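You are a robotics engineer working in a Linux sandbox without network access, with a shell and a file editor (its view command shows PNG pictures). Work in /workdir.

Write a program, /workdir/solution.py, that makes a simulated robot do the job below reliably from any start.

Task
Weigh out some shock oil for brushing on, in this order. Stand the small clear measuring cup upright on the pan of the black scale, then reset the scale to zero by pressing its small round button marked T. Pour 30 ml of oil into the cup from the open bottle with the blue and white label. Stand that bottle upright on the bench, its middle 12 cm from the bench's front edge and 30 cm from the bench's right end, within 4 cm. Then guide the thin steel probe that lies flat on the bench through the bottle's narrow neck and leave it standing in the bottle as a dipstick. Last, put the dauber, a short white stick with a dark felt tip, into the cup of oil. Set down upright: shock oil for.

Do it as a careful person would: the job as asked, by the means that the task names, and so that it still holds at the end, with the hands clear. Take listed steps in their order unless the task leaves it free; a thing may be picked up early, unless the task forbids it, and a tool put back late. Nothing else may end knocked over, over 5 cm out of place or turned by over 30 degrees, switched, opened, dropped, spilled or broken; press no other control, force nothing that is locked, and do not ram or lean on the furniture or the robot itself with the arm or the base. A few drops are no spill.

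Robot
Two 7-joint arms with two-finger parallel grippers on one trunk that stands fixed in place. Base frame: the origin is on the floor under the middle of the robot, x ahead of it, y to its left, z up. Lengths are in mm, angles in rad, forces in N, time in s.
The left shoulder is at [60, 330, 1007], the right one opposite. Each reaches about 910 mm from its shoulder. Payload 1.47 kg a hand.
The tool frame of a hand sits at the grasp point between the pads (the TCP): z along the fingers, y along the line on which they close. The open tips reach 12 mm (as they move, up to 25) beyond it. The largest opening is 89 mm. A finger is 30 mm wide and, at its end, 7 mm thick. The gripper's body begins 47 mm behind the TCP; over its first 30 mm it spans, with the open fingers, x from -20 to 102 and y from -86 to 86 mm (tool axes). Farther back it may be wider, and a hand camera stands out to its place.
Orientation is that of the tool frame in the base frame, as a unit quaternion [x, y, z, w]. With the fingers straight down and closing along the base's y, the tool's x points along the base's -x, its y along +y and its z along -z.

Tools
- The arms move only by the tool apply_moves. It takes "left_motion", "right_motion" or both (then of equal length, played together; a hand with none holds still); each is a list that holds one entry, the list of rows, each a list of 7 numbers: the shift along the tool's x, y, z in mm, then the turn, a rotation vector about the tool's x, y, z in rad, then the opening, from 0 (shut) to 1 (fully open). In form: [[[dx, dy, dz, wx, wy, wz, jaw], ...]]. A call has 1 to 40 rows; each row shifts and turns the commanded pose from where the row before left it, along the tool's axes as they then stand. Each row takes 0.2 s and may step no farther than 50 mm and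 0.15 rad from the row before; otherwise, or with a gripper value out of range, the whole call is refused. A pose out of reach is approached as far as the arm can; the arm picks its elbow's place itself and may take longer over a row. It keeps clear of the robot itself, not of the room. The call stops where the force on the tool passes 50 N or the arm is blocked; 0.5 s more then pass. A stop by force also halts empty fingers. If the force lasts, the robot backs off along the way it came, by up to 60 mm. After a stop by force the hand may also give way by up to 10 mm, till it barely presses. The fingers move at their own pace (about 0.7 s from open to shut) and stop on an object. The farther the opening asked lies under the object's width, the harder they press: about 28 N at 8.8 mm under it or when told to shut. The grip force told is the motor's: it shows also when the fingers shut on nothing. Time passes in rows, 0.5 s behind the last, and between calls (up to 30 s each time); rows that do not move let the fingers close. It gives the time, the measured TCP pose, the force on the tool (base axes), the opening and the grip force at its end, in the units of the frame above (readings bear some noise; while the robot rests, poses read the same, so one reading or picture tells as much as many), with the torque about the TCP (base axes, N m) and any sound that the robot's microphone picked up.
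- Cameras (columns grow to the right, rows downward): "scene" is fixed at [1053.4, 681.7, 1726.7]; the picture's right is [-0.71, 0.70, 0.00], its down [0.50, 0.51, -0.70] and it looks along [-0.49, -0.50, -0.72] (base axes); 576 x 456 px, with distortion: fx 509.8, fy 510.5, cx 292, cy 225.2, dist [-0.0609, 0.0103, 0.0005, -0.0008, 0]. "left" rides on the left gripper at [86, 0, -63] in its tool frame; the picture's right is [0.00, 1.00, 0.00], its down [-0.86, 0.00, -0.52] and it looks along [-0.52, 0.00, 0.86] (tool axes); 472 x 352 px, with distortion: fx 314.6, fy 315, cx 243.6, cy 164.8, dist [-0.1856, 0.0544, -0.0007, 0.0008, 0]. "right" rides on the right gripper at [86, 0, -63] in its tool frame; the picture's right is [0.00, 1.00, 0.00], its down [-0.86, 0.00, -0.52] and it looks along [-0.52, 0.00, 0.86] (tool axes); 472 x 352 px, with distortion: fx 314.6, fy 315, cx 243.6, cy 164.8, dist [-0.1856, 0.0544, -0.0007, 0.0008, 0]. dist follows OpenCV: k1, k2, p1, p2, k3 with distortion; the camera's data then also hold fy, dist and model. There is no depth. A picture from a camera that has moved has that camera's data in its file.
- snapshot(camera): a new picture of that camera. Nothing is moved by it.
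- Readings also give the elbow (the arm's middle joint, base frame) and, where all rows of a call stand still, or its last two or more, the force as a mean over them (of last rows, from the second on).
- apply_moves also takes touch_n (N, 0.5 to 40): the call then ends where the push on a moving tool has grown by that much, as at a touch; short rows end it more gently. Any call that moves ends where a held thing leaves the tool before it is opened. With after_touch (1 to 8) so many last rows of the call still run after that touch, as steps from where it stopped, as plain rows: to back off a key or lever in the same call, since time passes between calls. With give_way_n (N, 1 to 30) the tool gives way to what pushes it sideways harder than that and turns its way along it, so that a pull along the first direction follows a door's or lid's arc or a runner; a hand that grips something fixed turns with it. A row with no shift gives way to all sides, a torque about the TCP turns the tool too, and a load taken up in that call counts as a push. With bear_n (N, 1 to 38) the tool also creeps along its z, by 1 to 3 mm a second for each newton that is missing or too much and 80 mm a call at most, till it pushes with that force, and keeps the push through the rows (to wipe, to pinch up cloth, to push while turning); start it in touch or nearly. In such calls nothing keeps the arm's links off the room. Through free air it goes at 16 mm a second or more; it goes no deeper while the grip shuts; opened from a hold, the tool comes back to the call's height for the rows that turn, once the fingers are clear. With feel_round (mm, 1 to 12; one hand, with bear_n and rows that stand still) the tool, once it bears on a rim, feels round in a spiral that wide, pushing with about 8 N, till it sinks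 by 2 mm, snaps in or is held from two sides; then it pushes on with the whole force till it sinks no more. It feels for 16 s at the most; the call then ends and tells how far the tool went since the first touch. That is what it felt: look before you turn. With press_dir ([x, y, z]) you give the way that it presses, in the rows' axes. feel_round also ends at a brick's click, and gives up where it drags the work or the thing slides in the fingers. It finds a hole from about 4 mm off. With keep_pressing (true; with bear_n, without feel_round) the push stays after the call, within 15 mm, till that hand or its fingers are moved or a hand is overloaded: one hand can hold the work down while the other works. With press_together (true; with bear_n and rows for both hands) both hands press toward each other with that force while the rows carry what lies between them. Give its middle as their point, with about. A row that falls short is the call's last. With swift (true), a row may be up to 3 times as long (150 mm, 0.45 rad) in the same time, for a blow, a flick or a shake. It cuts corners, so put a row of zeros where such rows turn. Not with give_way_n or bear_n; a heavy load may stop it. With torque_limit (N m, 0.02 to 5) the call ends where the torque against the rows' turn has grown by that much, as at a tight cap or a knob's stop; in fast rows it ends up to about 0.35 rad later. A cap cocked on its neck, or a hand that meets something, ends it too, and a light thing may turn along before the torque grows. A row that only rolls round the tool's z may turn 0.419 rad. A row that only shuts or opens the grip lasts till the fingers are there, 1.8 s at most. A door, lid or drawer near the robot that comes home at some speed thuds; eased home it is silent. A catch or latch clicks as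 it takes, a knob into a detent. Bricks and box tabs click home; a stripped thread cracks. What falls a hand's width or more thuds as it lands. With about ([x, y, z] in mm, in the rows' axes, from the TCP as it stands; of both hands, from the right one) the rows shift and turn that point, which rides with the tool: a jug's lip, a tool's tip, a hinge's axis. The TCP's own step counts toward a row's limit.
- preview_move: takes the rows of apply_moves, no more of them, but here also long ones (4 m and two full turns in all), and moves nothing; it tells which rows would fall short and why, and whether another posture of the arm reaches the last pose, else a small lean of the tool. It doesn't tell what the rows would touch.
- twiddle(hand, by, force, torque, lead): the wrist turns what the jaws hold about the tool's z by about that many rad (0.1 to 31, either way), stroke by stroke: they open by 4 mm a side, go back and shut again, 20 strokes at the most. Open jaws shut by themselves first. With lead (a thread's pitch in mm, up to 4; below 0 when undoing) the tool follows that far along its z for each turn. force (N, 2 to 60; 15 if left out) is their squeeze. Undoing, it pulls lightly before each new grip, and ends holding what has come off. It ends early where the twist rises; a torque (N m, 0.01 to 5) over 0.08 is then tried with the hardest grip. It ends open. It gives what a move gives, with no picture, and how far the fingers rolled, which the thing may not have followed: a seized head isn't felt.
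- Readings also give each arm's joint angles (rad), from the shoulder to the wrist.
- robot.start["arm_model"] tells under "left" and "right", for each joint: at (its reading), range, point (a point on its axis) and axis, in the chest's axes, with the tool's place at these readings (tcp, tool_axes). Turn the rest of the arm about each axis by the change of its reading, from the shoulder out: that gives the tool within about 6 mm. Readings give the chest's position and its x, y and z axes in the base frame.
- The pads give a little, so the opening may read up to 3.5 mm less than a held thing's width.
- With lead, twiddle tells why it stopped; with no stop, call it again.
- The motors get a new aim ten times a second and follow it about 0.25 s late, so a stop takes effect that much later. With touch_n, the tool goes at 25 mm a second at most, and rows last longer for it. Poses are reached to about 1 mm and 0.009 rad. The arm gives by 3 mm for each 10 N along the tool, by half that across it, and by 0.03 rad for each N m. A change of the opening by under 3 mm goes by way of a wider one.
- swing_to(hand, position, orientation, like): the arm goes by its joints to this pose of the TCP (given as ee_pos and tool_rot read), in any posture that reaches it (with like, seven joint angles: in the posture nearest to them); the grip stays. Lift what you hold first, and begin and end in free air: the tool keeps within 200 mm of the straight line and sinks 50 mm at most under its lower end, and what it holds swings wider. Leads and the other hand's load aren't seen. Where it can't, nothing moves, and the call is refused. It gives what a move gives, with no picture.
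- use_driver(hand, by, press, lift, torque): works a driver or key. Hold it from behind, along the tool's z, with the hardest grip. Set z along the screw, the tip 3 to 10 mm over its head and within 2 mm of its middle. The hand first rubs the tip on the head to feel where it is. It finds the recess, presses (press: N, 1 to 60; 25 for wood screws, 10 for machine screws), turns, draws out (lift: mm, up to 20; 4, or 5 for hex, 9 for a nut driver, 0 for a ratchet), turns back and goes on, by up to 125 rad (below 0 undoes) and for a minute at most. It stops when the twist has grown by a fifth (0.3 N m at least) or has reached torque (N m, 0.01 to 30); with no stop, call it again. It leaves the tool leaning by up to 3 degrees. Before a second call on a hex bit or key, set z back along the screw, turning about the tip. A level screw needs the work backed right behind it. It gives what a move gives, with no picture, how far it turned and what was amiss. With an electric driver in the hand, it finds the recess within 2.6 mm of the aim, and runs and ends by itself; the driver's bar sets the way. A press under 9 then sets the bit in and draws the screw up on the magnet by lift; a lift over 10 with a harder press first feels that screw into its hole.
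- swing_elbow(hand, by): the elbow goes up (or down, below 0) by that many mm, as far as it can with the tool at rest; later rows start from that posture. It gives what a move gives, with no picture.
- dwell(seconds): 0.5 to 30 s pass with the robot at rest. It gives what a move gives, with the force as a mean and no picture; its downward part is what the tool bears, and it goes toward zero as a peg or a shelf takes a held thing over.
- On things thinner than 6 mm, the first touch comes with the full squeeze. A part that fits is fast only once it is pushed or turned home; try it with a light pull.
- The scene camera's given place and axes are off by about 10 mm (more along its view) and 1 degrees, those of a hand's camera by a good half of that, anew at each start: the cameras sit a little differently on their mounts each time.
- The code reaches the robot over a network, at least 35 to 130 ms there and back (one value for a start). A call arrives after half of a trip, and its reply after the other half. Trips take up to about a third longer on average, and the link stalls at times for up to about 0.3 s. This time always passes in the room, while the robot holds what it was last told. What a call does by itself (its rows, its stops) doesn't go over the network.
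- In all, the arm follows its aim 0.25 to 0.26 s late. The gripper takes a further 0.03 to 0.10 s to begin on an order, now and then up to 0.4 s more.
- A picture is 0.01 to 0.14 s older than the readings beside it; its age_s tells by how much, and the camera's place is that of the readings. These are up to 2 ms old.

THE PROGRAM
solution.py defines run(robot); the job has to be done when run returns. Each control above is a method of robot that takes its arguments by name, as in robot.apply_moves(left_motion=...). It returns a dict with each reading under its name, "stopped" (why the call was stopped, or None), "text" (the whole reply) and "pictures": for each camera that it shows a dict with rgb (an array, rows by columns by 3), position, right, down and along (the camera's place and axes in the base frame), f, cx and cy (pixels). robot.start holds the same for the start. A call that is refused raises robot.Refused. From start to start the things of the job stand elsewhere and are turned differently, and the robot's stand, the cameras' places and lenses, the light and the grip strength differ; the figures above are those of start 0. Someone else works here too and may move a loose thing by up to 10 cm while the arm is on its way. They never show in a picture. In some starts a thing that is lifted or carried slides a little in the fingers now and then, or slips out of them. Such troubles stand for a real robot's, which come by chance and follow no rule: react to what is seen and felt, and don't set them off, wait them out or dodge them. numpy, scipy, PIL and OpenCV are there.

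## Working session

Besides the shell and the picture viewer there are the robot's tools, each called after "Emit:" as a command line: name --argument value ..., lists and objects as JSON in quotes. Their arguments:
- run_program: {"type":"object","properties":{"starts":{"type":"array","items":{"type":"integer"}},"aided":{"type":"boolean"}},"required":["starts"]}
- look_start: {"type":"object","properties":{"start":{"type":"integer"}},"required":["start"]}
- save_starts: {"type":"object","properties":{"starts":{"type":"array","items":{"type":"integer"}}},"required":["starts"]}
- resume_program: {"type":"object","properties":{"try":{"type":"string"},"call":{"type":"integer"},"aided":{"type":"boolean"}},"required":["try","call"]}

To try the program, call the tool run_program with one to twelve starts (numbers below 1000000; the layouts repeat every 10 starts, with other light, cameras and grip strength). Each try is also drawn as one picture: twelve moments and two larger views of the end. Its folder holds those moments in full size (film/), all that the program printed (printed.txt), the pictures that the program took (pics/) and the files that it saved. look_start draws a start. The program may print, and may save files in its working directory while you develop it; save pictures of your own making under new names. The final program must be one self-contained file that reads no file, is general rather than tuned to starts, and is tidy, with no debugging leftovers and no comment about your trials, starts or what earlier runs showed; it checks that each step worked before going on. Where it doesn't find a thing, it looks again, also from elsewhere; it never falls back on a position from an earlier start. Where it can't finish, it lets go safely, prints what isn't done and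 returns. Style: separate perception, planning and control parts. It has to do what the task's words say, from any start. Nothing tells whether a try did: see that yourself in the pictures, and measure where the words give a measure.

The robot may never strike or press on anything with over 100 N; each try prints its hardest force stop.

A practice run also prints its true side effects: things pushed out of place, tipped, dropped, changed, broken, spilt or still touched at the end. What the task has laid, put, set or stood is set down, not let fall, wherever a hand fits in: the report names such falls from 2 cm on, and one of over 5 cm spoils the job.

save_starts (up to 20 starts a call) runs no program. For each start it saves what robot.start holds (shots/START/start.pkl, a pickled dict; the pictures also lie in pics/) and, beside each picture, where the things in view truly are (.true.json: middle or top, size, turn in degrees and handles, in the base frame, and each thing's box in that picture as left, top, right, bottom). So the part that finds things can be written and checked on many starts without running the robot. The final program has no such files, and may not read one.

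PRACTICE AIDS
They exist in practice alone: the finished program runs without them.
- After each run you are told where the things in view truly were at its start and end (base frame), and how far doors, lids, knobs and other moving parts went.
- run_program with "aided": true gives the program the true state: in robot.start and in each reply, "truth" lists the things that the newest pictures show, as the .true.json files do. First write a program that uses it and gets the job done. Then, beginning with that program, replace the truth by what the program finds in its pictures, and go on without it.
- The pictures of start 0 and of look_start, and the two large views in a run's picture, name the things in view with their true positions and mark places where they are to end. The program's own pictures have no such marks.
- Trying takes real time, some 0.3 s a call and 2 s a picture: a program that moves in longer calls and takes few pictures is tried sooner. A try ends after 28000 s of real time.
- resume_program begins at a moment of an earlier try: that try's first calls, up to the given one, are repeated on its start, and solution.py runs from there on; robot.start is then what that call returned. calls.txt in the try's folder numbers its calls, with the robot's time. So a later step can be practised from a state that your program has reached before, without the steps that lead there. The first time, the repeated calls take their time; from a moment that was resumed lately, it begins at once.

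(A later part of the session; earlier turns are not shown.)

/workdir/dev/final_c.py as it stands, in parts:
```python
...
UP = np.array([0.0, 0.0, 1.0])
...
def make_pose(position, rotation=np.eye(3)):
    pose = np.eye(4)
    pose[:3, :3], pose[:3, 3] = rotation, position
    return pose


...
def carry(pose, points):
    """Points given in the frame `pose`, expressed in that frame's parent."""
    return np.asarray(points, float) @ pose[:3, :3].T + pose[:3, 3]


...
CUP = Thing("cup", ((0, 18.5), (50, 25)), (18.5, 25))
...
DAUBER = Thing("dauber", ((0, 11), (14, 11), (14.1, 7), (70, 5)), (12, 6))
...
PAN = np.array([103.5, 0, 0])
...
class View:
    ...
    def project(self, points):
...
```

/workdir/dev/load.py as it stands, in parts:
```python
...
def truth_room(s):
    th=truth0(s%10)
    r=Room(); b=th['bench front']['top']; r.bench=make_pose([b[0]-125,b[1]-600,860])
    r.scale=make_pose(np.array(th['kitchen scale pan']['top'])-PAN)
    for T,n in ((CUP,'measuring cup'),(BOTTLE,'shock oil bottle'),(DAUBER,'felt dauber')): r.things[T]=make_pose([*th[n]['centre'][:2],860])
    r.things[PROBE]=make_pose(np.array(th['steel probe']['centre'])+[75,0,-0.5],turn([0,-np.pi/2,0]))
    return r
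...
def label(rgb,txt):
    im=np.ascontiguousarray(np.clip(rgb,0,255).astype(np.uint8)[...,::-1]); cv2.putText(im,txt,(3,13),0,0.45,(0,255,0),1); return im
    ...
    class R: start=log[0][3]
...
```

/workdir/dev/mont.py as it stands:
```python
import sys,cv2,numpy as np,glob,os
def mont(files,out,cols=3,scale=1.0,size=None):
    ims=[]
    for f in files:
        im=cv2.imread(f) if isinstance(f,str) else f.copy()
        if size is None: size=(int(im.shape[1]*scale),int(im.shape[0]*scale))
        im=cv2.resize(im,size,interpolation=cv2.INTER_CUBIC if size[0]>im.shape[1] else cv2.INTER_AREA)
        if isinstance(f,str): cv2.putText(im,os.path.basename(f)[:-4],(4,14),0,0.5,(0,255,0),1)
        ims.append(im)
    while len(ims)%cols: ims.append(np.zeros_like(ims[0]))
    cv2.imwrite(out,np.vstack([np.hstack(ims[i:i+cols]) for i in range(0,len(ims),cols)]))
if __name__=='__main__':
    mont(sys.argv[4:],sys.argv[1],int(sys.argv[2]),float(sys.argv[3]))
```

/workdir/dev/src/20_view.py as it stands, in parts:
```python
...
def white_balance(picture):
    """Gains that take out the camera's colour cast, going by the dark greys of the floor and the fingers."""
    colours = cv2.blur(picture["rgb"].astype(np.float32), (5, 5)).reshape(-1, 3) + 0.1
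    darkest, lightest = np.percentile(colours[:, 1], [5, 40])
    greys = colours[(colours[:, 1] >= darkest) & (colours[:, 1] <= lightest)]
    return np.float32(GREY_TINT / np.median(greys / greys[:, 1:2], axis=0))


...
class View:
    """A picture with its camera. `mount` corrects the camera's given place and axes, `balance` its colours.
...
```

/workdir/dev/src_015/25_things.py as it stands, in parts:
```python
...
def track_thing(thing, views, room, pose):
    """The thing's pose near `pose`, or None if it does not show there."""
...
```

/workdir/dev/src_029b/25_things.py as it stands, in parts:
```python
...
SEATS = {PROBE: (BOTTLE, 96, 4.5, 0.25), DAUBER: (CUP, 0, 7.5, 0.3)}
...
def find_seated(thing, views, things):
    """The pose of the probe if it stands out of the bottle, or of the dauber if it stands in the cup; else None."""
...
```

View /workdir/runs/034_start12010/film.png

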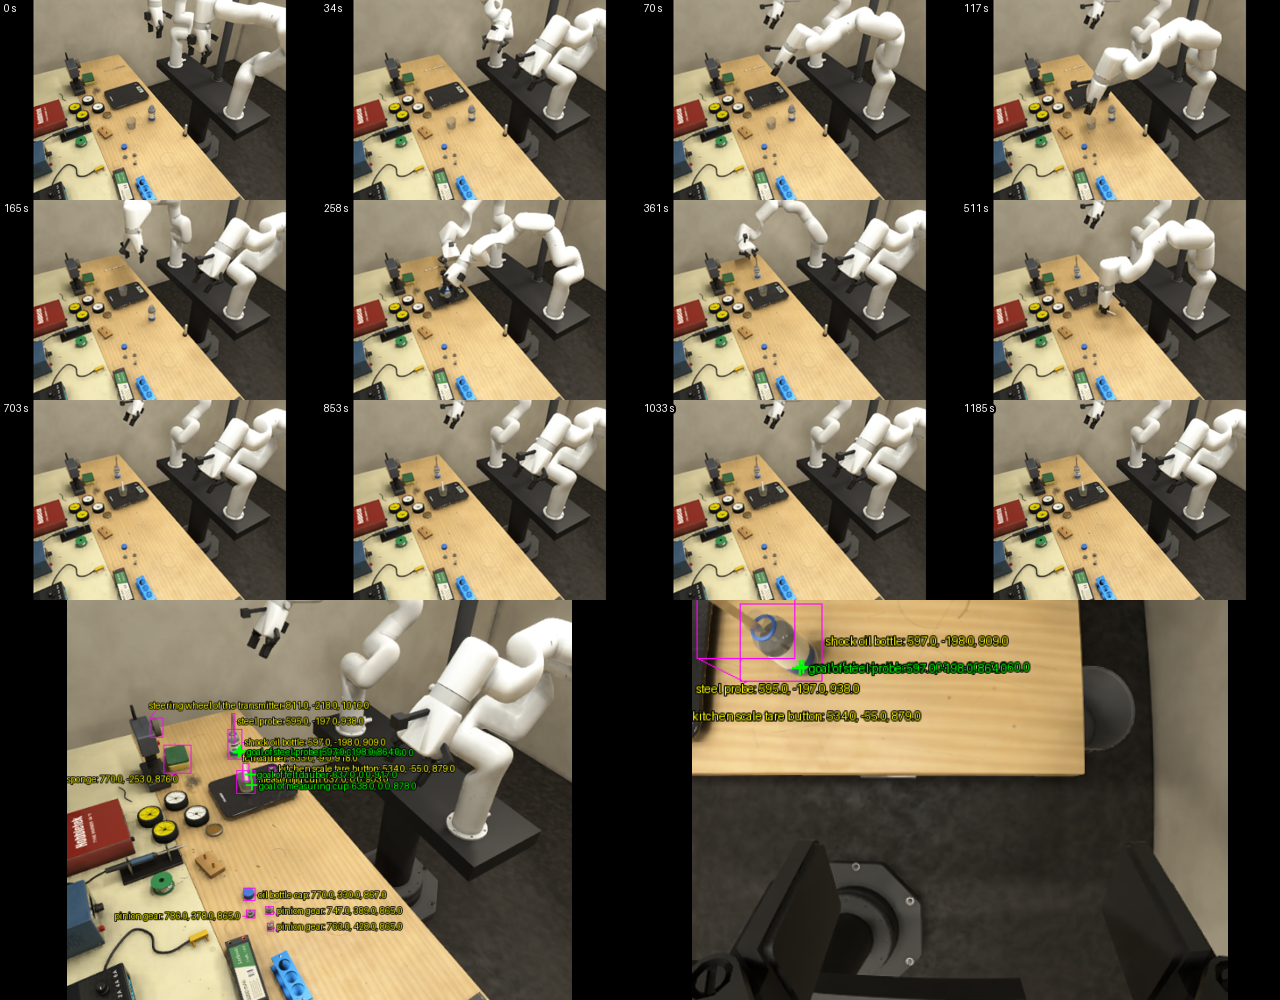

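```bash
cd /workdir/dev; cat > seq.py <<'E'
import sys,glob,os,cv2,numpy as np
from mont import mont
def pics_of(d):
    calls=[l.split() for l in open(d+'/calls.txt') if len(l.split())>3]
    pics=[p for p in sorted(glob.glob(d+'/pics/*.png')) if not os.path.basename(p).startswith('000')]
    return dict(zip([int(c[0]) for c in calls if c[3]=='snapshot'],pics))
if __name__=='__main__':
    P=pics_of('/workdir/runs/'+sys.argv[1]); ims=[]
    for n in map(int,sys.argv[3:]):
        im=cv2.imread(P[n]); cv2.putText(im,f'{n} '+os.path.basename(P[n]),(4,20),0,0.7,(0,255,0),2); ims.append(im)
    mont(ims,'/workdir/tmp/seq.png',4,float(sys.argv[2]))
E
python seq.py 034_start12010 0.8 261 272 293 312 317 319 321 335 337 339 358 383 387 401 402 418 436 446 463 473; cat src/25_things.py
```

```text
# ======================================================================================
# Perception: cup, bottle, dauber and probe
# ======================================================================================

@dataclass(frozen=True)
class Part:
    """A length of a thing whose outline shows in pictures."""
    low: float
    high: float
    step: tuple            # typical change of yellowness and of log brightness into it; 0 where there is no rule
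    tones: tuple           # its least and greatest yellowness and log brightness, less those of the wood
    kind: str = "solid"    # of a "sleeve" only the near side shows; an upright "clear" part shows both ends whole
    sides: int = 5         # points on each side of the outline
    rounds: int = 16       # points on each end
    depth: float = np.inf  # how far inwards its colour reaches
    glare: float = -0.1    # what a point counts for where the picture is burnt out

    def contrast(self, inside, outside):
        """From -1 to 1: how well the change across the outline suits this part."""
        best = np.max([(inside - outside)[..., i] / step for i, step in enumerate(self.step) if step], axis=0)
        return best / (1 + np.abs(best))

    def has_tones(self, tones):
        least, greatest = np.transpose(self.tones)
        return np.all((tones[..., :2] > least) & (tones[..., :2] < greatest), axis=-1)


BLUE, WHITE, GREY = ((-2, -0.45), (-1.5, 0)), ((-0.55, -0.1), (-0.7, 0.5)), ((-0.43, -0.15), (-0.92, -0.25))
PARTS = {
    CUP: (Part(0, 50, (-0.08, 0.2), ((-0.38, -0.04), (-0.7, 0.1)), "clear", sides=7, rounds=24, glare=0.15),),
    BOTTLE: (Part(82, 85, (-0.3, 0), BLUE, sides=0, rounds=24, depth=1.4),
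             Part(11, 24, (-0.3, 0), BLUE, "sleeve", sides=2),
             Part(27, 56, (-0.1, 0.3), WHITE, rounds=0, glare=0.4)),
    DAUBER: (Part(0, 12.5, (0, -0.3), ((-0.35, 0.1), (-1.7, -0.4)), sides=2),
             Part(20, 70, (-0.1, 0.3), WHITE, sides=8, rounds=8, glare=0.35)),
    PROBE: (Part(0, 76, (-0.12, -0.2), ((-0.5, 0), (-1.5, 0.3)), sides=14, rounds=8, depth=1.2),
            Part(84, 148, (-0.12, -0.2), ((-0.55, 0), (-1.5, 0.5)), sides=12, rounds=12, depth=3)),
}
ON_PAN = {thing: replace(thing, name=f"{thing.name} on the pan") for thing in (CUP, DAUBER)}
PARTS[ON_PAN[CUP]] = (replace(PARTS[CUP][0], tones=GREY),)
PARTS[ON_PAN[DAUBER]] = (replace(PARTS[DAUBER][0], step=(0, 0.2), tones=GREY), PARTS[DAUBER][1])
FAINTEST = {CUP: 0.25, BOTTLE: 0.25, DAUBER: 0.19, PROBE: 0.27}  # least likeness of a thing that is there
# A certainty and a likeness; other things do not reach both.
DOUBTFUL = {CUP: (0.33, 0.22), BOTTLE: (0.21, 0.3), DAUBER: (0.27, 0.34), PROBE: (0.27, 0.31)}
# What a thing stands in at the end, at which height that confines it, its play there, and its greatest lean.
SEATS = {PROBE: (BOTTLE, 96, 4.5, 0.25), DAUBER: (CUP, 0, 7.5, 0.3)}


def outline(thing, part, eyes, upright):
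    """For each eye, in the thing's frame: points, outward directions there, and which are on the outline."""
    eyes = eyes[:, None]
    low_radius, high_radius = thing.radius([part.low, part.high])
    slope = (high_radius - low_radius) / (part.high - part.low)
    aside, towards = np.hypot(eyes[..., 0], eyes[..., 1]), np.arctan2(eyes[..., 1], eyes[..., 0])
    cosine = (low_radius + slope * (eyes[..., 2] - part.low)) / aside
    grazing = np.arccos(np.clip(cosine, -1, 1))

    def on_wall(angles, heights):
        radial = np.stack([np.cos(angles), np.sin(angles), np.zeros_like(angles)], -1)
        heights = np.reshape(heights, (-1, 1))
        return radial * (low_radius + slope * (heights - part.low)) + heights * UP, radial

    heights = part.low + (np.arange(part.sides) + 0.5) / max(part.sides, 1) * (part.high - part.low)
    points, radial = on_wall(towards + grazing * np.repeat([-1, 1], part.sides), np.tile(heights, 2))
    pieces = [(points, radial, np.broadcast_to(np.abs(cosine) < 1, points.shape[:2]))]
    angles = np.linspace(-np.pi, np.pi, part.rounds, endpoint=False)
    near = np.abs(angles) < grazing
    for height, way in ((part.low, -1), (part.high, 1)) if part.rounds else ():
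        points, radial = on_wall(towards + angles, height)
        outward = unit(np.cross(np.cross(UP, radial), eyes - points))
        outward *= np.sign(np.sum(outward * (way * UP if part.kind == "sleeve" else radial), -1, keepdims=True))
        edge = near != (way * (eyes[..., 2] - height) > 0)
        pieces.append((points, outward, {"solid": edge, "sleeve": near, "clear": edge | upright}[part.kind]))
    return [np.concatenate(each, axis=1) for each in zip(*pieces)]


def match(thing, poses, views, slack, strict):
    """The summed contrast along each part's outline, and the number of its points seen, for each pose.

    The outline may be off by `slack`. With `strict`, a point counts only if it has the part's own tones.
    """
    totals, counts = np.zeros((2, len(poses), len(PARTS[thing])))
    for view in views:
        near = np.flatnonzero(view.covers(poses[:, :3, 3] + thing.height / 2 * poses[:, :3, 2], thing.height))
        for some in np.array_split(near, len(near) // 2000 + 1) if len(near) else ():
            axes, feet = poses[some, :3, :3].transpose(0, 2, 1), poses[some, None, :3, 3]
            eyes = np.sum(axes * (view.eye - feet), -1)
            for i, part in enumerate(PARTS[thing]):
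                points, outward, shown = outline(thing, part, eyes, is_upright(poses[0]))
                points, outward = points @ axes + feet, outward @ axes
                depths = view.depth(points)
                step = np.maximum(slack, 1.2 * depths / view.focal[0])[..., None]
                inside = view.sample(view.tones, points - np.minimum(step, part.depth) * outward)
                outside = view.sample(view.tones, points + step * outward)
                shown = shown & (depths > 15) & (np.minimum(inside[..., 2], outside[..., 2]) > depths)
                contrast = part.contrast(inside, outside)
                if strict:
                    contrast = np.where(part.has_tones(inside), contrast, -0.1 + (part.glare + 0.1) * inside[..., 3])
                totals[some, i] += np.sum(contrast * shown, axis=1)
                counts[some, i] += shown.sum(axis=1)
    return totals, counts


def likeness(thing, poses, views, slack=0.0, strict=False):
    """From -1 to 1 for each pose; the few points of a hardly seen outline count for little."""
    totals, counts = match(thing, poses, views, slack, strict)
    return totals.sum(axis=1) / (counts.sum(axis=1) + 12)


def certainty(thing, pose, views):
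    """How well the least convincing part of the thing shows at `pose`, in its own tones."""
    totals, counts = match(thing, pose[None], views, 3.0, True)
    return np.min(totals / (counts + 3)) * counts.sum() / (counts.sum() + 15)


def refine(thing, views, to_poses, values, steps, strain=lambda guesses: 0):
    """Search ever finer grids round `values`, which `to_poses` turns into poses. Returns the rating and the values."""
    offsets = np.array(list(itertools.product((0, -1, 1, -2, 2), repeat=len(values)))) * steps
    for share in (1, 0.5, 0.25):
        guesses = values + share * offsets
        ratings = likeness(thing, to_poses(guesses), views, 1.5 * share) - strain(guesses)
        values = guesses[np.argmax(ratings)]
    return ratings.max(), values


def peaks(ratings, places, count, apart=12):
    """The best few of the places, whose first two values are a position, that lie apart from each other."""
    ratings = ratings.copy()
    for _ in range(count):
        best = places[np.argmax(ratings)]
        ratings[np.linalg.norm(places[:, :2] - best[:2], axis=1) < apart] = -np.inf
        yield best


def stack_poses(positions, x_axes, z_axes):
    poses = np.tile(np.eye(4), (len(positions), 1, 1))
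    poses[:, :3, 0], poses[:, :3, 1], poses[:, :3, 2], poses[:, :3, 3] = (
        x_axes, np.cross(z_axes, x_axes), z_axes, positions)
    return poses


def standing(room, places):
    """Upright poses at the places (x, y)."""
    return stack_poses(room.grounded(np.pad(places, ((0, 0), (0, 1)))), heading(0), UP)


def lying(room, thing, places):
    """Lying poses, x downwards, at the places: x and y of the middle, and the bearing from the foot to the top."""
    level = np.c_[np.cos(places[:, 2]), np.sin(places[:, 2]), np.zeros(len(places))]
    slope = (thing.lying[1] - thing.lying[0]) / thing.height
    axes, middles = unit(level + slope * UP), room.grounded(places) + np.mean(thing.lying) * UP
    return stack_poses(middles - thing.height / 2 * axes, unit(slope * level - UP), axes)


def is_upright(pose):
    return pose[2, 2] > 0.9


def grid_round(centre, reach, step):
    span = np.arange(-reach, reach + 1e-6, step)
    return np.array(list(itertools.product(span, span))) + centre[:2]


def standing_candidates(thing, views, room, places):
    to_poses = functools.partial(standing, room)
    seeds = peaks(likeness(thing, to_poses(places), views, 3.0, strict=True), places, 6)
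    return [to_poses(refine(thing, views, to_poses, place, 1.5)[1][None])[0] for place in seeds]


def lying_candidates(thing, views, room, places):
    seeds = peaks(likeness(thing, lying(room, thing, places), views, 3.0, strict=True), places, 4, 20)
    return [track_lying(thing, views, room, place)[1] for place in seeds]


def oddness(grid, views):
    """From 0 to 1 for each point: how much greyer or darker than the wood it shows."""
    shown = np.array([view.shows(grid) for view in views])
    odd = [np.clip((view.sample(view.tones, grid)[..., :2] / [-0.15, -0.6]).max(axis=-1), 0, 1) for view in views]
    return np.float32(np.sum(odd * shown, axis=0) / np.maximum(shown.sum(axis=0), 1))


def lying_places(thing, views, room):
    """Places where the thing's shape from above, turned some way, fits a map of what differs from the wood."""
    grid = room.work_area(2) + np.mean(thing.lying) * UP
    odd = oddness(grid, views)
    smear = 1.5 + np.mean(thing.lying) / 2      # by slanting views and shadows
    aloofness = 2.0 if thing is PROBE else 1.2  # the probe needs wood on both sides, or any edge would do
    span = 2.0 * np.arange(-(thing.height // 4 + 12), thing.height // 4 + 13)
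    patch = level_grid(make_pose(np.zeros(3), room.scale[:3, :3]), span, span)
    yaws = np.arange(0, 2 * np.pi, 7 / thing.height)
    scores = []
    for yaw in yaws:
        along, across = patch @ heading(yaw), patch @ heading(yaw + np.pi / 2)
        beyond = np.maximum(np.abs(across) - thing.radius(along + thing.height / 2), np.abs(along) - thing.height / 2)
        inside, round_it = np.clip(0.5 - beyond / 2, 0, 1), (beyond > smear) & (beyond < smear + 7)
        shape = np.float32(inside / inside.sum() - aloofness * round_it / round_it.sum())
        scores.append(cv2.filter2D(odd, -1, shape, borderType=cv2.BORDER_REPLICATE))
    scores, spots = np.reshape(scores, (len(yaws), -1)).T, grid.reshape(-1, 3)[:, :2]
    best = peaks(scores.max(axis=1), np.c_[spots, range(len(spots))], 30, 15)
    return np.array([[*spot, yaw] for x, y, index in best for spot in grid_round([x, y], 6, 3)
                     for yaw in yaws[np.argsort(-scores[int(index)])[:24]]])


def track_lying(thing, views, room, place):
    def strain(guesses):
        return np.abs(guesses - place) @ [0.001, 0.001, 0.0015 * thing.height]

    to_poses, steps = functools.partial(lying, room, thing), np.array([1.5, 1.5, 3 / thing.height])
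    guesses = np.array([[*spot, place[2] + spin * steps[2]]
                        for spot in grid_round(place, 15, 3) for spin in range(-6, 7, 2)])
    best = guesses[np.argmax(likeness(thing, to_poses(guesses), views, 3.0) - strain(guesses))]
    rating, best = refine(thing, views, to_poses, best, steps, strain)
    return rating, to_poses(best[None])[0]


def track_standing(thing, views, room, place):
    to_poses, places = functools.partial(standing, room), grid_round(place, 18, 3)
    seeds = peaks(likeness(thing, to_poses(places), views, 3.0), places, 3)
    rating, place = max((refine(thing, views, to_poses, each, 1.5) for each in seeds), key=rating_of)
    return rating, to_poses(place[None])[0]


def track_thing(thing, views, room, pose):
    """The thing's pose near `pose`, or None if it does not show there."""
    middle = thing.middle(pose)
    looks = ON_PAN.get(thing, thing) if room.on_scale(middle) else thing
    if is_upright(pose):
        rating, pose = track_standing(looks, views, room, middle)
    else:
        rating, pose = track_lying(looks, views, room, np.append(middle[:2], bearing(pose[:3, 2])))
    return pose if rating > FAINTEST[thing] else None


def surest(thing, views, poses, least):
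    """The most convincing of the poses, or None if its certainty and its likeness are not above `least`."""
    certainties = np.array([certainty(thing, pose, views) for pose in poses])
    likenesses = np.array([likeness(thing, pose[None], views)[0] for pose in poses])
    passes = (certainties > least[0]) & (likenesses > least[1])
    ratings = passes + 0.5 * certainties + likenesses
    best = np.argmax(ratings)
    rivals = [i for i, pose in enumerate(poses)  # from one side a standing thing passes for a lying one
              if is_upright(pose) and certainties[i] > 0.75 * certainties[best]
              and np.linalg.norm((pose - poses[best])[:2, 3]) < 40]
    best = max(rivals, key=lambda i: ratings[i], default=best)
    return poses[best] if passes[best] else None


def right_way_round(pose, views, room):
    """The lying probe's pose, turned end for end unless the half that is taken for its handle is the stouter one."""
    odd = oddness(level_grid(pose[:, [2, 1, 0, 3]], np.linspace(10, 140, 28), np.linspace(-4.5, 4.5, 10)), views)
    if odd[16:].mean() > 1.15 * odd[:12].mean():
        return pose
    return track_lying(PROBE, views, room, np.append(PROBE.middle(pose)[:2], bearing(-pose[:3, 2])))[1]


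def has_wood_round_it(thing, pose, views):
    ring = (thing.radius(0) + 9) * np.array([[heading(angle) for angle in np.arange(16) * np.pi / 8]])
    return oddness(pose[:3, 3] + ring, views).mean() < 0.7


def bench_candidates(thing, views, room):
    poses = lying_candidates(thing, views, room, lying_places(thing, views, room))
    if thing is PROBE:
        return [right_way_round(pose, views, room) for pose in poses]
    others = standing_candidates(thing, views, room, room.work_area(4).reshape(-1, 3)[:, :2])
    return poses + [pose for pose in others if has_wood_round_it(thing, pose, views)]


def pan_candidates(thing, views, room):
    spots = grid_round(carry(room.scale, PAN), 80, 4)
    places = np.array([[*spot, yaw] for spot in spots for yaw in np.arange(0, 2 * np.pi, 0.2)])
    return lying_candidates(thing, views, room, places) + standing_candidates(thing, views, room, spots)


def find_seated(thing, views, things):
    """The pose of the probe if it stands out of the bottle, or of the dauber if it stands in the cup; else None."""
    holder, height, play, lean = SEATS[thing]
    if holder not in things:
        return None
    offsets, leans = grid_round(np.zeros(2), play, 1.5), grid_round(np.zeros(2), lean, 0.05)
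    axes = np.tile(unit(np.c_[leans, np.ones(len(leans))]), (len(offsets), 1))
    feet = np.repeat(np.c_[offsets, np.full(len(offsets), height + 2)], len(leans), axis=0) - height * axes
    poses = stack_poses(things[holder][:3, 3] + feet, unit(np.cross([0, 1, 0], axes)), axes)
    totals, counts = match(thing, poses, views, 1.5, strict=False)
    ratings = totals[:, -1] / (counts[:, -1] + 5)
    return poses[np.argmax(ratings)] if ratings.max() > 0.33 else None


def find_thing(thing, views, room, found, grams, leniency):
    """The thing's pose anywhere, or None.

    `found` holds the poses of other things, and `grams` is the weight on the scale that may be this thing's.
    """
    def is_possible(pose):
        apart = all(other.distance(place, thing.middle(pose)[None]) > 0 for other, place in found.items())
        return apart and (is_upright(pose) or grams < 2.5 * CUP_GRAMS)  # a cup that holds oil stands

    def search(looks, candidates, least):
        poses = list(filter(is_possible, candidates(looks, beside, room)))
        return surest(looks, beside, poses, least) if poses else None

    beside, weighed = views, grams > 3
    for other, place in found.items():
        beside = [view.behind(other.balls(place)) for view in beside]
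    least = np.multiply(leniency, DOUBTFUL[thing])
    pose = None if thing is CUP and weighed else search(thing, bench_candidates, least)
    if pose is None and (thing is PROBE or thing is DAUBER and weighed):
        pose = find_seated(thing, views, found)
    return search(ON_PAN[thing], pan_candidates, (0.2, 0.2)) if pose is None and weighed else pose


def track_held(thing, views, tool, held):
    """The pose in the tool frame, near `held`, of a thing that may have slid or turned between the pads, or None."""
    pivot = carry(held, np.dot(15 * UP - held[:3, 3], held[:3, 2]) * UP)

    def to_poses(guesses):  # a guess holds shifts along the thing, across it and towards a pad, and a turn
        turns = Rotation.from_rotvec(np.outer(guesses[:, 3], [0, 1, 0])).as_matrix()
        feet = pivot + guesses[:, [1, 2, 0]] @ held[:3, :3].T + turns @ (held[:3, 3] - pivot)
        return tool @ stack_poses(feet, turns @ held[:3, 0], turns @ held[:3, 2])

    def strain(guesses):
        return np.abs(guesses) @ [0.0005, 0, 0.004, 0.25] + 0.001 * guesses[:, 1] ** 2

    steps = np.array([1.5, 1.5, 1.0, 1.5 / thing.height])
    spins = np.linspace(-0.36, 0.36, 2 * (thing.height // 10) + 1)
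    guesses = np.array(list(itertools.product(np.arange(-48, 13, 3), np.arange(-9, 10, 3), [0], spins)))
    seeds = peaks(likeness(thing, to_poses(guesses), views, 2.5) - strain(guesses), guesses, 2)
    rating, values = max((refine(thing, views, to_poses, each, steps, strain) for each in [np.zeros(4), *seeds]),
                         key=rating_of)
    if rating < 0.16:
        return None
    if rating < likeness(thing, (tool @ held)[None], views, 1.0)[0] + 0.02:
        return held
    return np.linalg.inv(tool) @ to_poses(values[None])[0]Traceback (most recent call last):
  File "/workdir/dev/seq.py", line 10, in <module>
    im=cv2.imread(P[n]); cv2.putText(im,f'{n} '+os.path.basename(P[n]),(4,20),0,0.7,(0,255,0),2); ims.append(im)
                  ~^^^
KeyError: 293
```

View /workdir/tmp/seq.png

```text
The path /workdir/tmp/seq.png does not exist. Please provide a valid path.
```

```bash
cd /workdir/dev; python seq.py 034_start12010 0.8 261 272 294 312 317 319 321 335 337 339 358 383 387 401 402 418 436 446 463 473
```

```text
(no output)
```

View /workdir/tmp/seq.png

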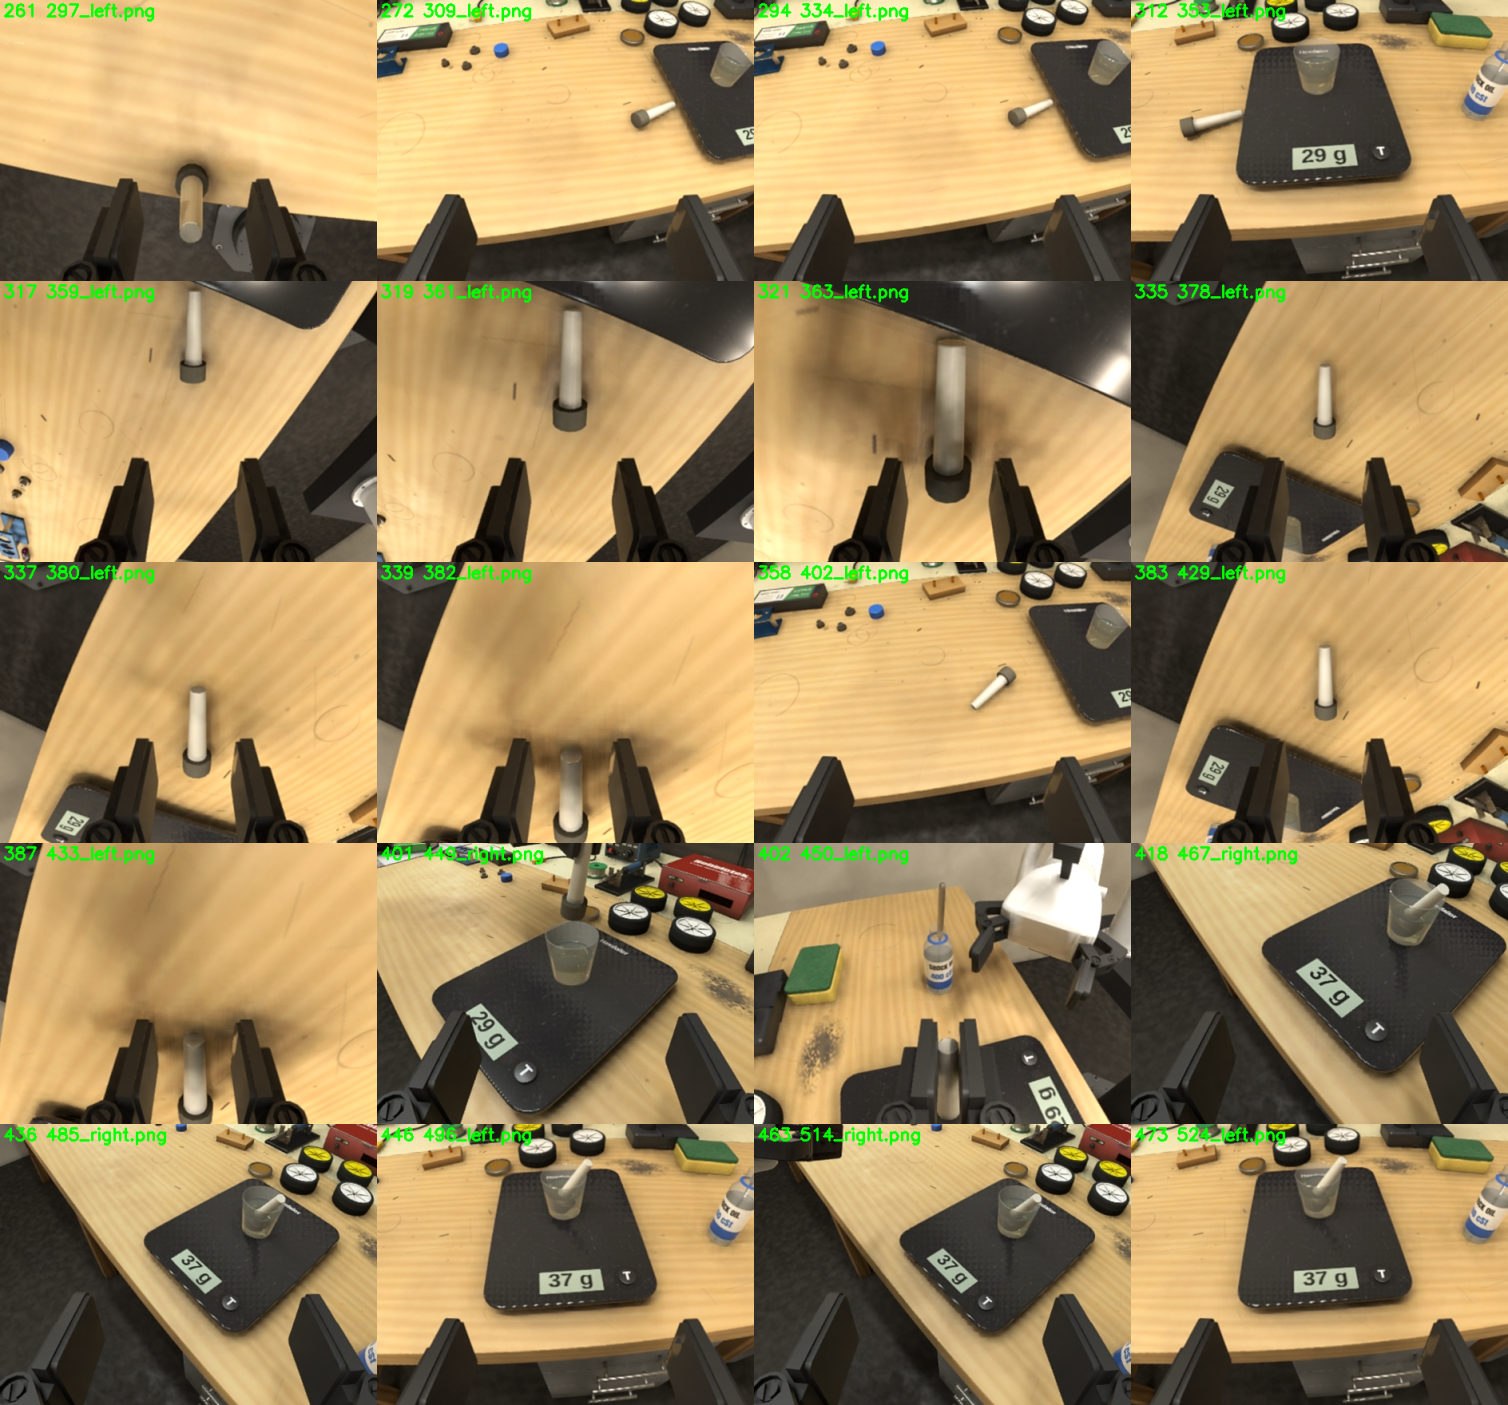

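```bash
cd /workdir/dev; export OMP_NUM_THREADS=1 OPENBLAS_NUM_THREADS=1; cat src/20_view.py | sed -n 1,138p; cat > t_lean.py <<'E'
from load import *
from seq import pics_of
import inspect
def V(p,d):
    def rd(p):
        pic=json.load(open(p[:-3]+'json')); pic['rgb']=cv2.imread(p)[...,::-1].copy(); return pic
    side=p.split('_')[-1][:-4]
    return View(rd(p),np.zeros(6),white_balance(rd(f'{d}/pics/000_{side}.png')))
src=open('src/25_things.py').read(); src=src[src.index('def find_seated'):src.index('def find_thing')].replace('return poses[np.argmax(ratings)] if ratings.max() > 0.33 else None','return round(ratings.max(),2),poses[np.argmax(ratings)][:3,2],poses[np.argmax(ratings)][:2,3]-things[holder][:2,3]')
exec(src)
def test(d,p,s):
    v=V(p,d); R=truth_room(s); cup=track_thing(CUP,[v],R,make_pose(carry(R.scale,PAN)))
    if cup is None: print('no cup'); return
    out=[]
    for lean in (0.3,0.6):
        SEATS[DAUBER]=(CUP,0,7.5,lean); t=time.time(); out.append((*find_seated(DAUBER,[v],{CUP:cup}),round(time.time()-t,1)))
    print(s,os.path.basename(p),*out[0],'|',*out[1])
d='/workdir/runs/034_start12010'; P=pics_of(d)
for n in (312,376,366,418,436,446,463): test(d,P[n],12010)
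for d in sorted(glob.glob('/workdir/runs/034_*'))[1:]:
    s=int(d.split('start')[-1]); P=pics_of(d); dw=[int(l.split()[0]) for l in open(d+'/calls.txt') if 'dwell' in l][-1]
    test(d,P[dw+1],s); test(d,P[max(P)],s)
E
python t_lean.py
```

```text
# ======================================================================================
# Perception: cameras
# ======================================================================================

GREY_TINT = np.array([1.07, 1.0, 0.87])  # of grey things in the room's warm light
WOOD_TINT = np.array([1.18, 1.0, 0.69])
WOOD_YELLOWNESS = 0.32                   # the least that the bench top has


def yellowness(rgb):
    return np.log((rgb[..., 0] + 10) / (rgb[..., 2] + 10))


def white_balance(picture):
    """Gains that take out the camera's colour cast, going by the dark greys of the floor and the fingers."""
    colours = cv2.blur(picture["rgb"].astype(np.float32), (5, 5)).reshape(-1, 3) + 0.1
    darkest, lightest = np.percentile(colours[:, 1], [5, 40])
    greys = colours[(colours[:, 1] >= darkest) & (colours[:, 1] <= lightest)]
    return np.float32(GREY_TINT / np.median(greys / greys[:, 1:2], axis=0))


def restore_highlights(rgb, burnt):
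    """Work out burnt-out red and green from blue: as for wood where blue is like the wood's, else as for white."""
    red, green, blue = np.moveaxis(rgb + 0.1, -1, 0)
    woody = (yellowness(rgb) > WOOD_YELLOWNESS) & (green > 0.45 * np.percentile(green, 90)) | (burnt[..., 1] > 0.5)
    usual = np.median(blue[woody]) if woody.any() else 255
    tint = np.interp(blue / usual, (1.2, 1.4), (WOOD_TINT[2], GREY_TINT[2]))
    green = green + burnt[..., 1] * np.maximum(blue / tint - green, 0)
    tint = np.interp(blue / green, (WOOD_TINT[2], GREY_TINT[2]), (WOOD_TINT[0], GREY_TINT[0]))
    red = red + burnt[..., 0] * np.maximum(green * tint - red, 0)
    return np.float32(np.dstack([red, green, blue]))


def wood_tones(tones):
    """Yellowness and log brightness of the bench top: as they are on the whole, and as they are round each pixel."""
    coarse = tones[4::8, 4::8]
    woody = (coarse[..., :1] > WOOD_YELLOWNESS) & (coarse[..., 1:] > np.percentile(coarse[..., 1], 90) - 0.8)
    local = usual = np.median(coarse[woody[..., 0]], axis=0) if woody.any() else np.float32([0.5, 5.3])
    for limits in ([0.15, 0.6], [0.06, 0.3]):
        weights = np.float32(woody & np.all(np.abs(coarse - local) < limits, axis=-1, keepdims=True))
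        sums = cv2.GaussianBlur(np.dstack([weights * (coarse - usual), weights]), (0, 0), 5)
        local = usual + sums[..., :2] / (sums[..., 2:] + 0.02)
    return usual, cv2.resize(local, tones.shape[1::-1])


class View:
    """A picture with its camera. `mount` corrects the camera's given place and axes, `balance` its colours.

    `tones` holds for each pixel its yellowness and its log brightness, less those of the wood round it,
    how far the camera sees there, and whether it is burnt out.
    """

    def __init__(self, picture, mount=np.zeros(6), balance=None):
        balance = white_balance(picture) if balance is None else balance
        self.rgb = picture["rgb"] * balance
        left, _, right = np.linalg.svd(np.column_stack([picture[axis] for axis in ("right", "down", "along")]))
        self.given = make_pose(picture["position"], left @ right)
        self.focal = np.array([picture["f"], picture.get("fy", picture["f"])])
        self.centre = np.array([picture["cx"], picture["cy"]])
        self.distortion = np.array(picture.get("dist", np.zeros(5)), float)
        smooth = cv2.GaussianBlur(self.rgb, (0, 0), 0.7)
        burnt = np.clip((smooth / balance - 244) / 8, 0, 1)
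        smooth = restore_highlights(smooth, burnt)
        tones = np.dstack([yellowness(smooth), np.log(smooth[..., 1] + 10)])
        self.wood, local_wood = wood_tones(tones)
        sight = np.pad(np.full_like(tones[2:-2, 2:-2, 0], 5000), 2)
        self.tones = np.dstack([tones - local_wood, sight, burnt[..., 1]])
        self.remount(mount)

    def remount(self, mount):
        self.mount = mount
        self.pose = self.given @ make_pose(mount[:3], turn(mount[3:]))
        self.eye = self.pose[:3, 3]

    def project(self, points):
        local = (np.asarray(points, float) - self.eye) @ self.pose[:3, :3]
        depth = np.maximum(local[..., 2], 1e-3)
        x, y = np.clip(local[..., 0] / depth, -9, 9), np.clip(local[..., 1] / depth, -9, 9)
        k1, k2, p1, p2, k3 = self.distortion
        square = np.minimum(x * x + y * y, 1.5)
        gain = 1 + square * (k1 + square * (k2 + square * k3))
        bent = [x * gain + 2 * p1 * x * y + p2 * (square + 2 * x * x),
                y * gain + 2 * p2 * x * y + p1 * (square + 2 * y * y)]
        return np.stack(bent, -1) * self.focal + self.centre

    def rays(self, pixels):
        matrix = np.array([[self.focal[0], 0, self.centre[0]], [0, self.focal[1], self.centre[1]], [0, 0, 1]])
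        flat = cv2.undistortPointsIter(np.asarray(pixels, float).reshape(-1, 1, 2), matrix, self.distortion,
                                       None, None, (cv2.TERM_CRITERIA_COUNT, 15, 0)).reshape(-1, 2)
        return unit(np.c_[flat, np.ones(len(flat))] @ self.pose[:3, :3].T)

    def on_level(self, pixels, height):
        rays = self.rays(pixels)
        return self.eye + rays * (height - self.eye[2]) / rays[:, 2:]

    def pixel_size(self, point):
        return np.linalg.norm(point - self.eye) / self.focal[0]

    def sample(self, image, points):
        """Values of `image` where a two-dimensional array of points shows; zero outside the picture."""
        return look_up(image, self.project(points))

    def behind(self, balls):
        """This view with nothing seen through the balls (x, y, z, radius)."""
        sight, depths = self.tones[..., 2].copy(), self.depth(balls[:, :3])
        pixels, radii = self.project(balls[:, :3]).astype(int).tolist(), np.maximum(balls[:, 3] + 2, 4.5)
        for i in np.argsort(-depths):
            if depths[i] > radii[i] + 20:
                cv2.circle(sight, pixels[i], int(radii[i] * self.focal[0] / depths[i]) + 1, depths[i], -1)
        view = copy.copy(self)
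        view.tones = np.dstack([self.tones[..., :2], np.minimum(sight, self.tones[..., 2]), self.tones[..., 3]])
        return view

    def depth(self, points):
        return (points - self.eye) @ self.pose[:3, 2]

    def covers(self, points, margin):
        """True for the points that lie within about `margin` of the camera's field."""
        local = (points - self.eye) @ self.pose[:3, :3]
        return np.all(np.abs(local[:, :2]) < 1.15 * local[:, 2:] * self.centre / self.focal + margin, axis=1)

    def shows(self, points):
        """True where a two-dimensional array of points is in the picture and not behind the robot."""
        depths = self.depth(points)
        return (depths > 15) & (self.sample(self.tones, points)[..., 2] > depths)


def look_up(image, pixels):
    pixels = pixels.astype(np.float32)
    return cv2.remap(image, pixels[..., 0], pixels[..., 1], cv2.INTER_LINEAR)


def level_grid(frame, xs, ys):
    """Points on the plane z = 0 of `frame`: rows go with `xs` and columns with `ys`."""
    x, y = np.meshgrid(xs, ys, indexing="ij")
    return carry(frame, np.stack([x, y, np.zeros_like(x)], -1))
12010 353_left.png 0.28 [-0.19  0.19  0.96] [-6.   7.5] 0.3 | 0.28 [-0.19  0.19  0.96] [-6.   7.5] 1.1
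12010 421_left.png 0.29 [-0.19  0.19  0.96] [-6.   7.5] 0.3 | 0.29 [-0.19  0.19  0.96] [-6.   7.5] 1.0
12010 410_right.png 0.26 [-0.19 -0.28  0.94] [ 7.5 -7.5] 0.3 | 0.28 [0.29 0.46 0.84] [ 4.5 -3. ] 1.0
12010 467_right.png 0.29 [ 0.05 -0.05  1.  ] [1.5 4.5] 0.3 | 0.34 [-0.34 -0.39  0.86] [ 7.5 -6. ] 1.0
12010 485_right.png 0.28 [ 0.24 -0.05  0.97] [6.  7.5] 0.3 | 0.34 [-0.39 -0.34  0.86] [ 7.5 -7.5] 1.0
12010 496_left.png 0.33 [ 0.19 -0.28  0.94] [-7.5 -7.5] 0.3 | 0.41 [ 0.04 -0.51  0.86] [7.5 7.5] 1.0
12010 514_right.png 0.29 [0.29 0.05 0.96] [7.5 3. ] 0.3 | 0.33 [0.29 0.46 0.84] [ 7.5 -6. ] 1.0
13021 242_right.png 0.26 [-0.29 -0.05  0.96] [-7.5  7.5] 0.3 | 0.28 [-0.37 -0.09  0.92] [-6.   7.5] 0.9
13021 324_right.png 0.43 [-0.05 -0.05  1.  ] [7.5 6. ] 0.3 | 0.43 [-0.05 -0.05  1.  ] [7.5 6. ] 0.9
14032 252_right.png 0.27 [-0.   -0.24  0.97] [ 6.  -7.5] 0.2 | 0.31 [-0.4  -0.22  0.89] [-7.5  6. ] 0.9
14032 335_right.png 0.43 [-0.05 -0.05  1.  ] [6. 6.] 0.2 | 0.43 [-0.05 -0.05  1.  ] [6. 6.] 0.9
15043 241_right.png 0.3 [-0.1   0.24  0.97] [-7.5  4.5] 0.3 | 0.32 [-0.33  0.    0.94] [-7.5  6. ] 1.0
15043 328_right.png 0.4 [-0.   -0.05  1.  ] [4.5 6. ] 0.3 | 0.4 [ 0.   -0.05  1.  ] [4.5 6. ] 1.0
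16054 230_right.png 0.23 [ 0.29 -0.    0.96] [ 0.  -4.5] 0.3 | 0.25 [ 0.17 -0.51  0.85] [-1.5 -6. ] 1.0
16054 313_right.png 0.43 [ 0.05 -0.    1.  ] [0.  1.5] 0.3 | 0.43 [0.05 0.   1.  ] [0.  1.5] 1.0
17065 236_right.png 0.23 [ 0.2  -0.1   0.98] [-4.5 -7.5] 0.3 | 0.26 [-0.37 -0.14  0.92] [-7.5  7.5] 1.1
17065 327_right.png 0.38 [-0. -0.  1.] [-4.5 -3. ] 0.3 | 0.38 [0. 0. 1.] [-4.5 -3. ] 1.0
18076 220_right.png 0.23 [ 0.2  -0.    0.98] [-7.5 -3. ] 0.3 | 0.26 [-0.37 -0.18  0.91] [-6.   7.5] 1.0
18076 311_right.png 0.43 [-0.15 -0.1   0.98] [7.5 7.5] 0.3 | 0.43 [-0.15 -0.1   0.98] [7.5 7.5] 1.0
19087 245_right.png 0.31 [-0.    0.29  0.96] [7.5 4.5] 0.3 | 0.32 [-0.13  0.44  0.89] [6.  7.5] 1.0
19087 328_right.png 0.41 [-0.1  -0.1   0.99] [6. 6.] 0.3 | 0.41 [-0.1  -0.1   0.99] [6. 6.] 1.0
20098 244_right.png 0.26 [ 0.05 -0.24  0.97] [ 4.5 -7.5] 0.3 | 0.28 [-0.4  -0.22  0.89] [-7.5  6. ] 0.9
20098 332_right.png 0.42 [-0. -0.  1.] [0.  1.5] 0.2 | 0.42 [0. 0. 1.] [0.  1.5] 0.9
21109 232_right.png 0.23 [-0.05  0.2   0.98] [ 0.  -7.5] 0.2 | 0.24 [ 0.36 -0.48  0.8 ] [-7.5 -7.5] 0.9
21109 321_right.png 0.39 [ 0.05 -0.    1.  ] [6. 6.] 0.2 | 0.39 [0.05 0.   1.  ] [6. 6.] 0.9
```

```bash
cd /workdir/dev; export OMP_NUM_THREADS=1 OPENBLAS_NUM_THREADS=1; cat > t_lean2.py <<'E'
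from load import *
from seq import pics_of
def V(p,d):
    def rd(p):
        pic=json.load(open(p[:-3]+'json')); pic['rgb']=cv2.imread(p)[...,::-1].copy(); return pic
    side=p.split('_')[-1][:-4]
    return View(rd(p),np.zeros(6),white_balance(rd(f'{d}/pics/000_{side}.png')))
cases=[]
def add(kind,d,p,s):
    v=V(p,d); R=truth_room(s); cup=track_thing(CUP,[v],R,make_pose(carry(R.scale,PAN)))
    if cup is not None: cases.append((kind,v,cup))
d='/workdir/runs/034_start12010'; P=pics_of(d)
for n in (312,376,366): add(0,d,P[n],12010)
for n in (418,436,446,463,473): add(2,d,P[n],12010)
for d in sorted(glob.glob('/workdir/runs/034_*'))[1:]+glob.glob('/workdir/runs/033_*'):
    s=int(d.split('start')[-1]); P=pics_of(d); dw=[int(l.split()[0]) for l in open(d+'/calls.txt') if 'dwell' in l][-1]
    add(0,d,P[dw+1],s); add(1,d,P[max(P)],s)
pickle.dump(cases,open('/tmp/lean.pkl','wb'))
ims=[]
for k,v,cup in cases[:16]:
    c=v.project(cup[:3,3]+35*UP).astype(int); f=lambda im:cv2.resize(cv2.copyMakeBorder(im,80,80,80,80,0)[c[1]+20:c[1]+140,c[0]+25:c[0]+135],None,fx=1.6,fy=1.6)
    ims+=[np.vstack([f(label(v.rgb,'')),f(cv2.applyColorMap(np.uint8(np.clip((v.tones[...,1]+1)/1.25*255,0,255)),cv2.COLORMAP_JET))])]
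mont(ims,'/workdir/tmp/z.png',8)
E
python t_lean2.py
```

```text
(no output)
```

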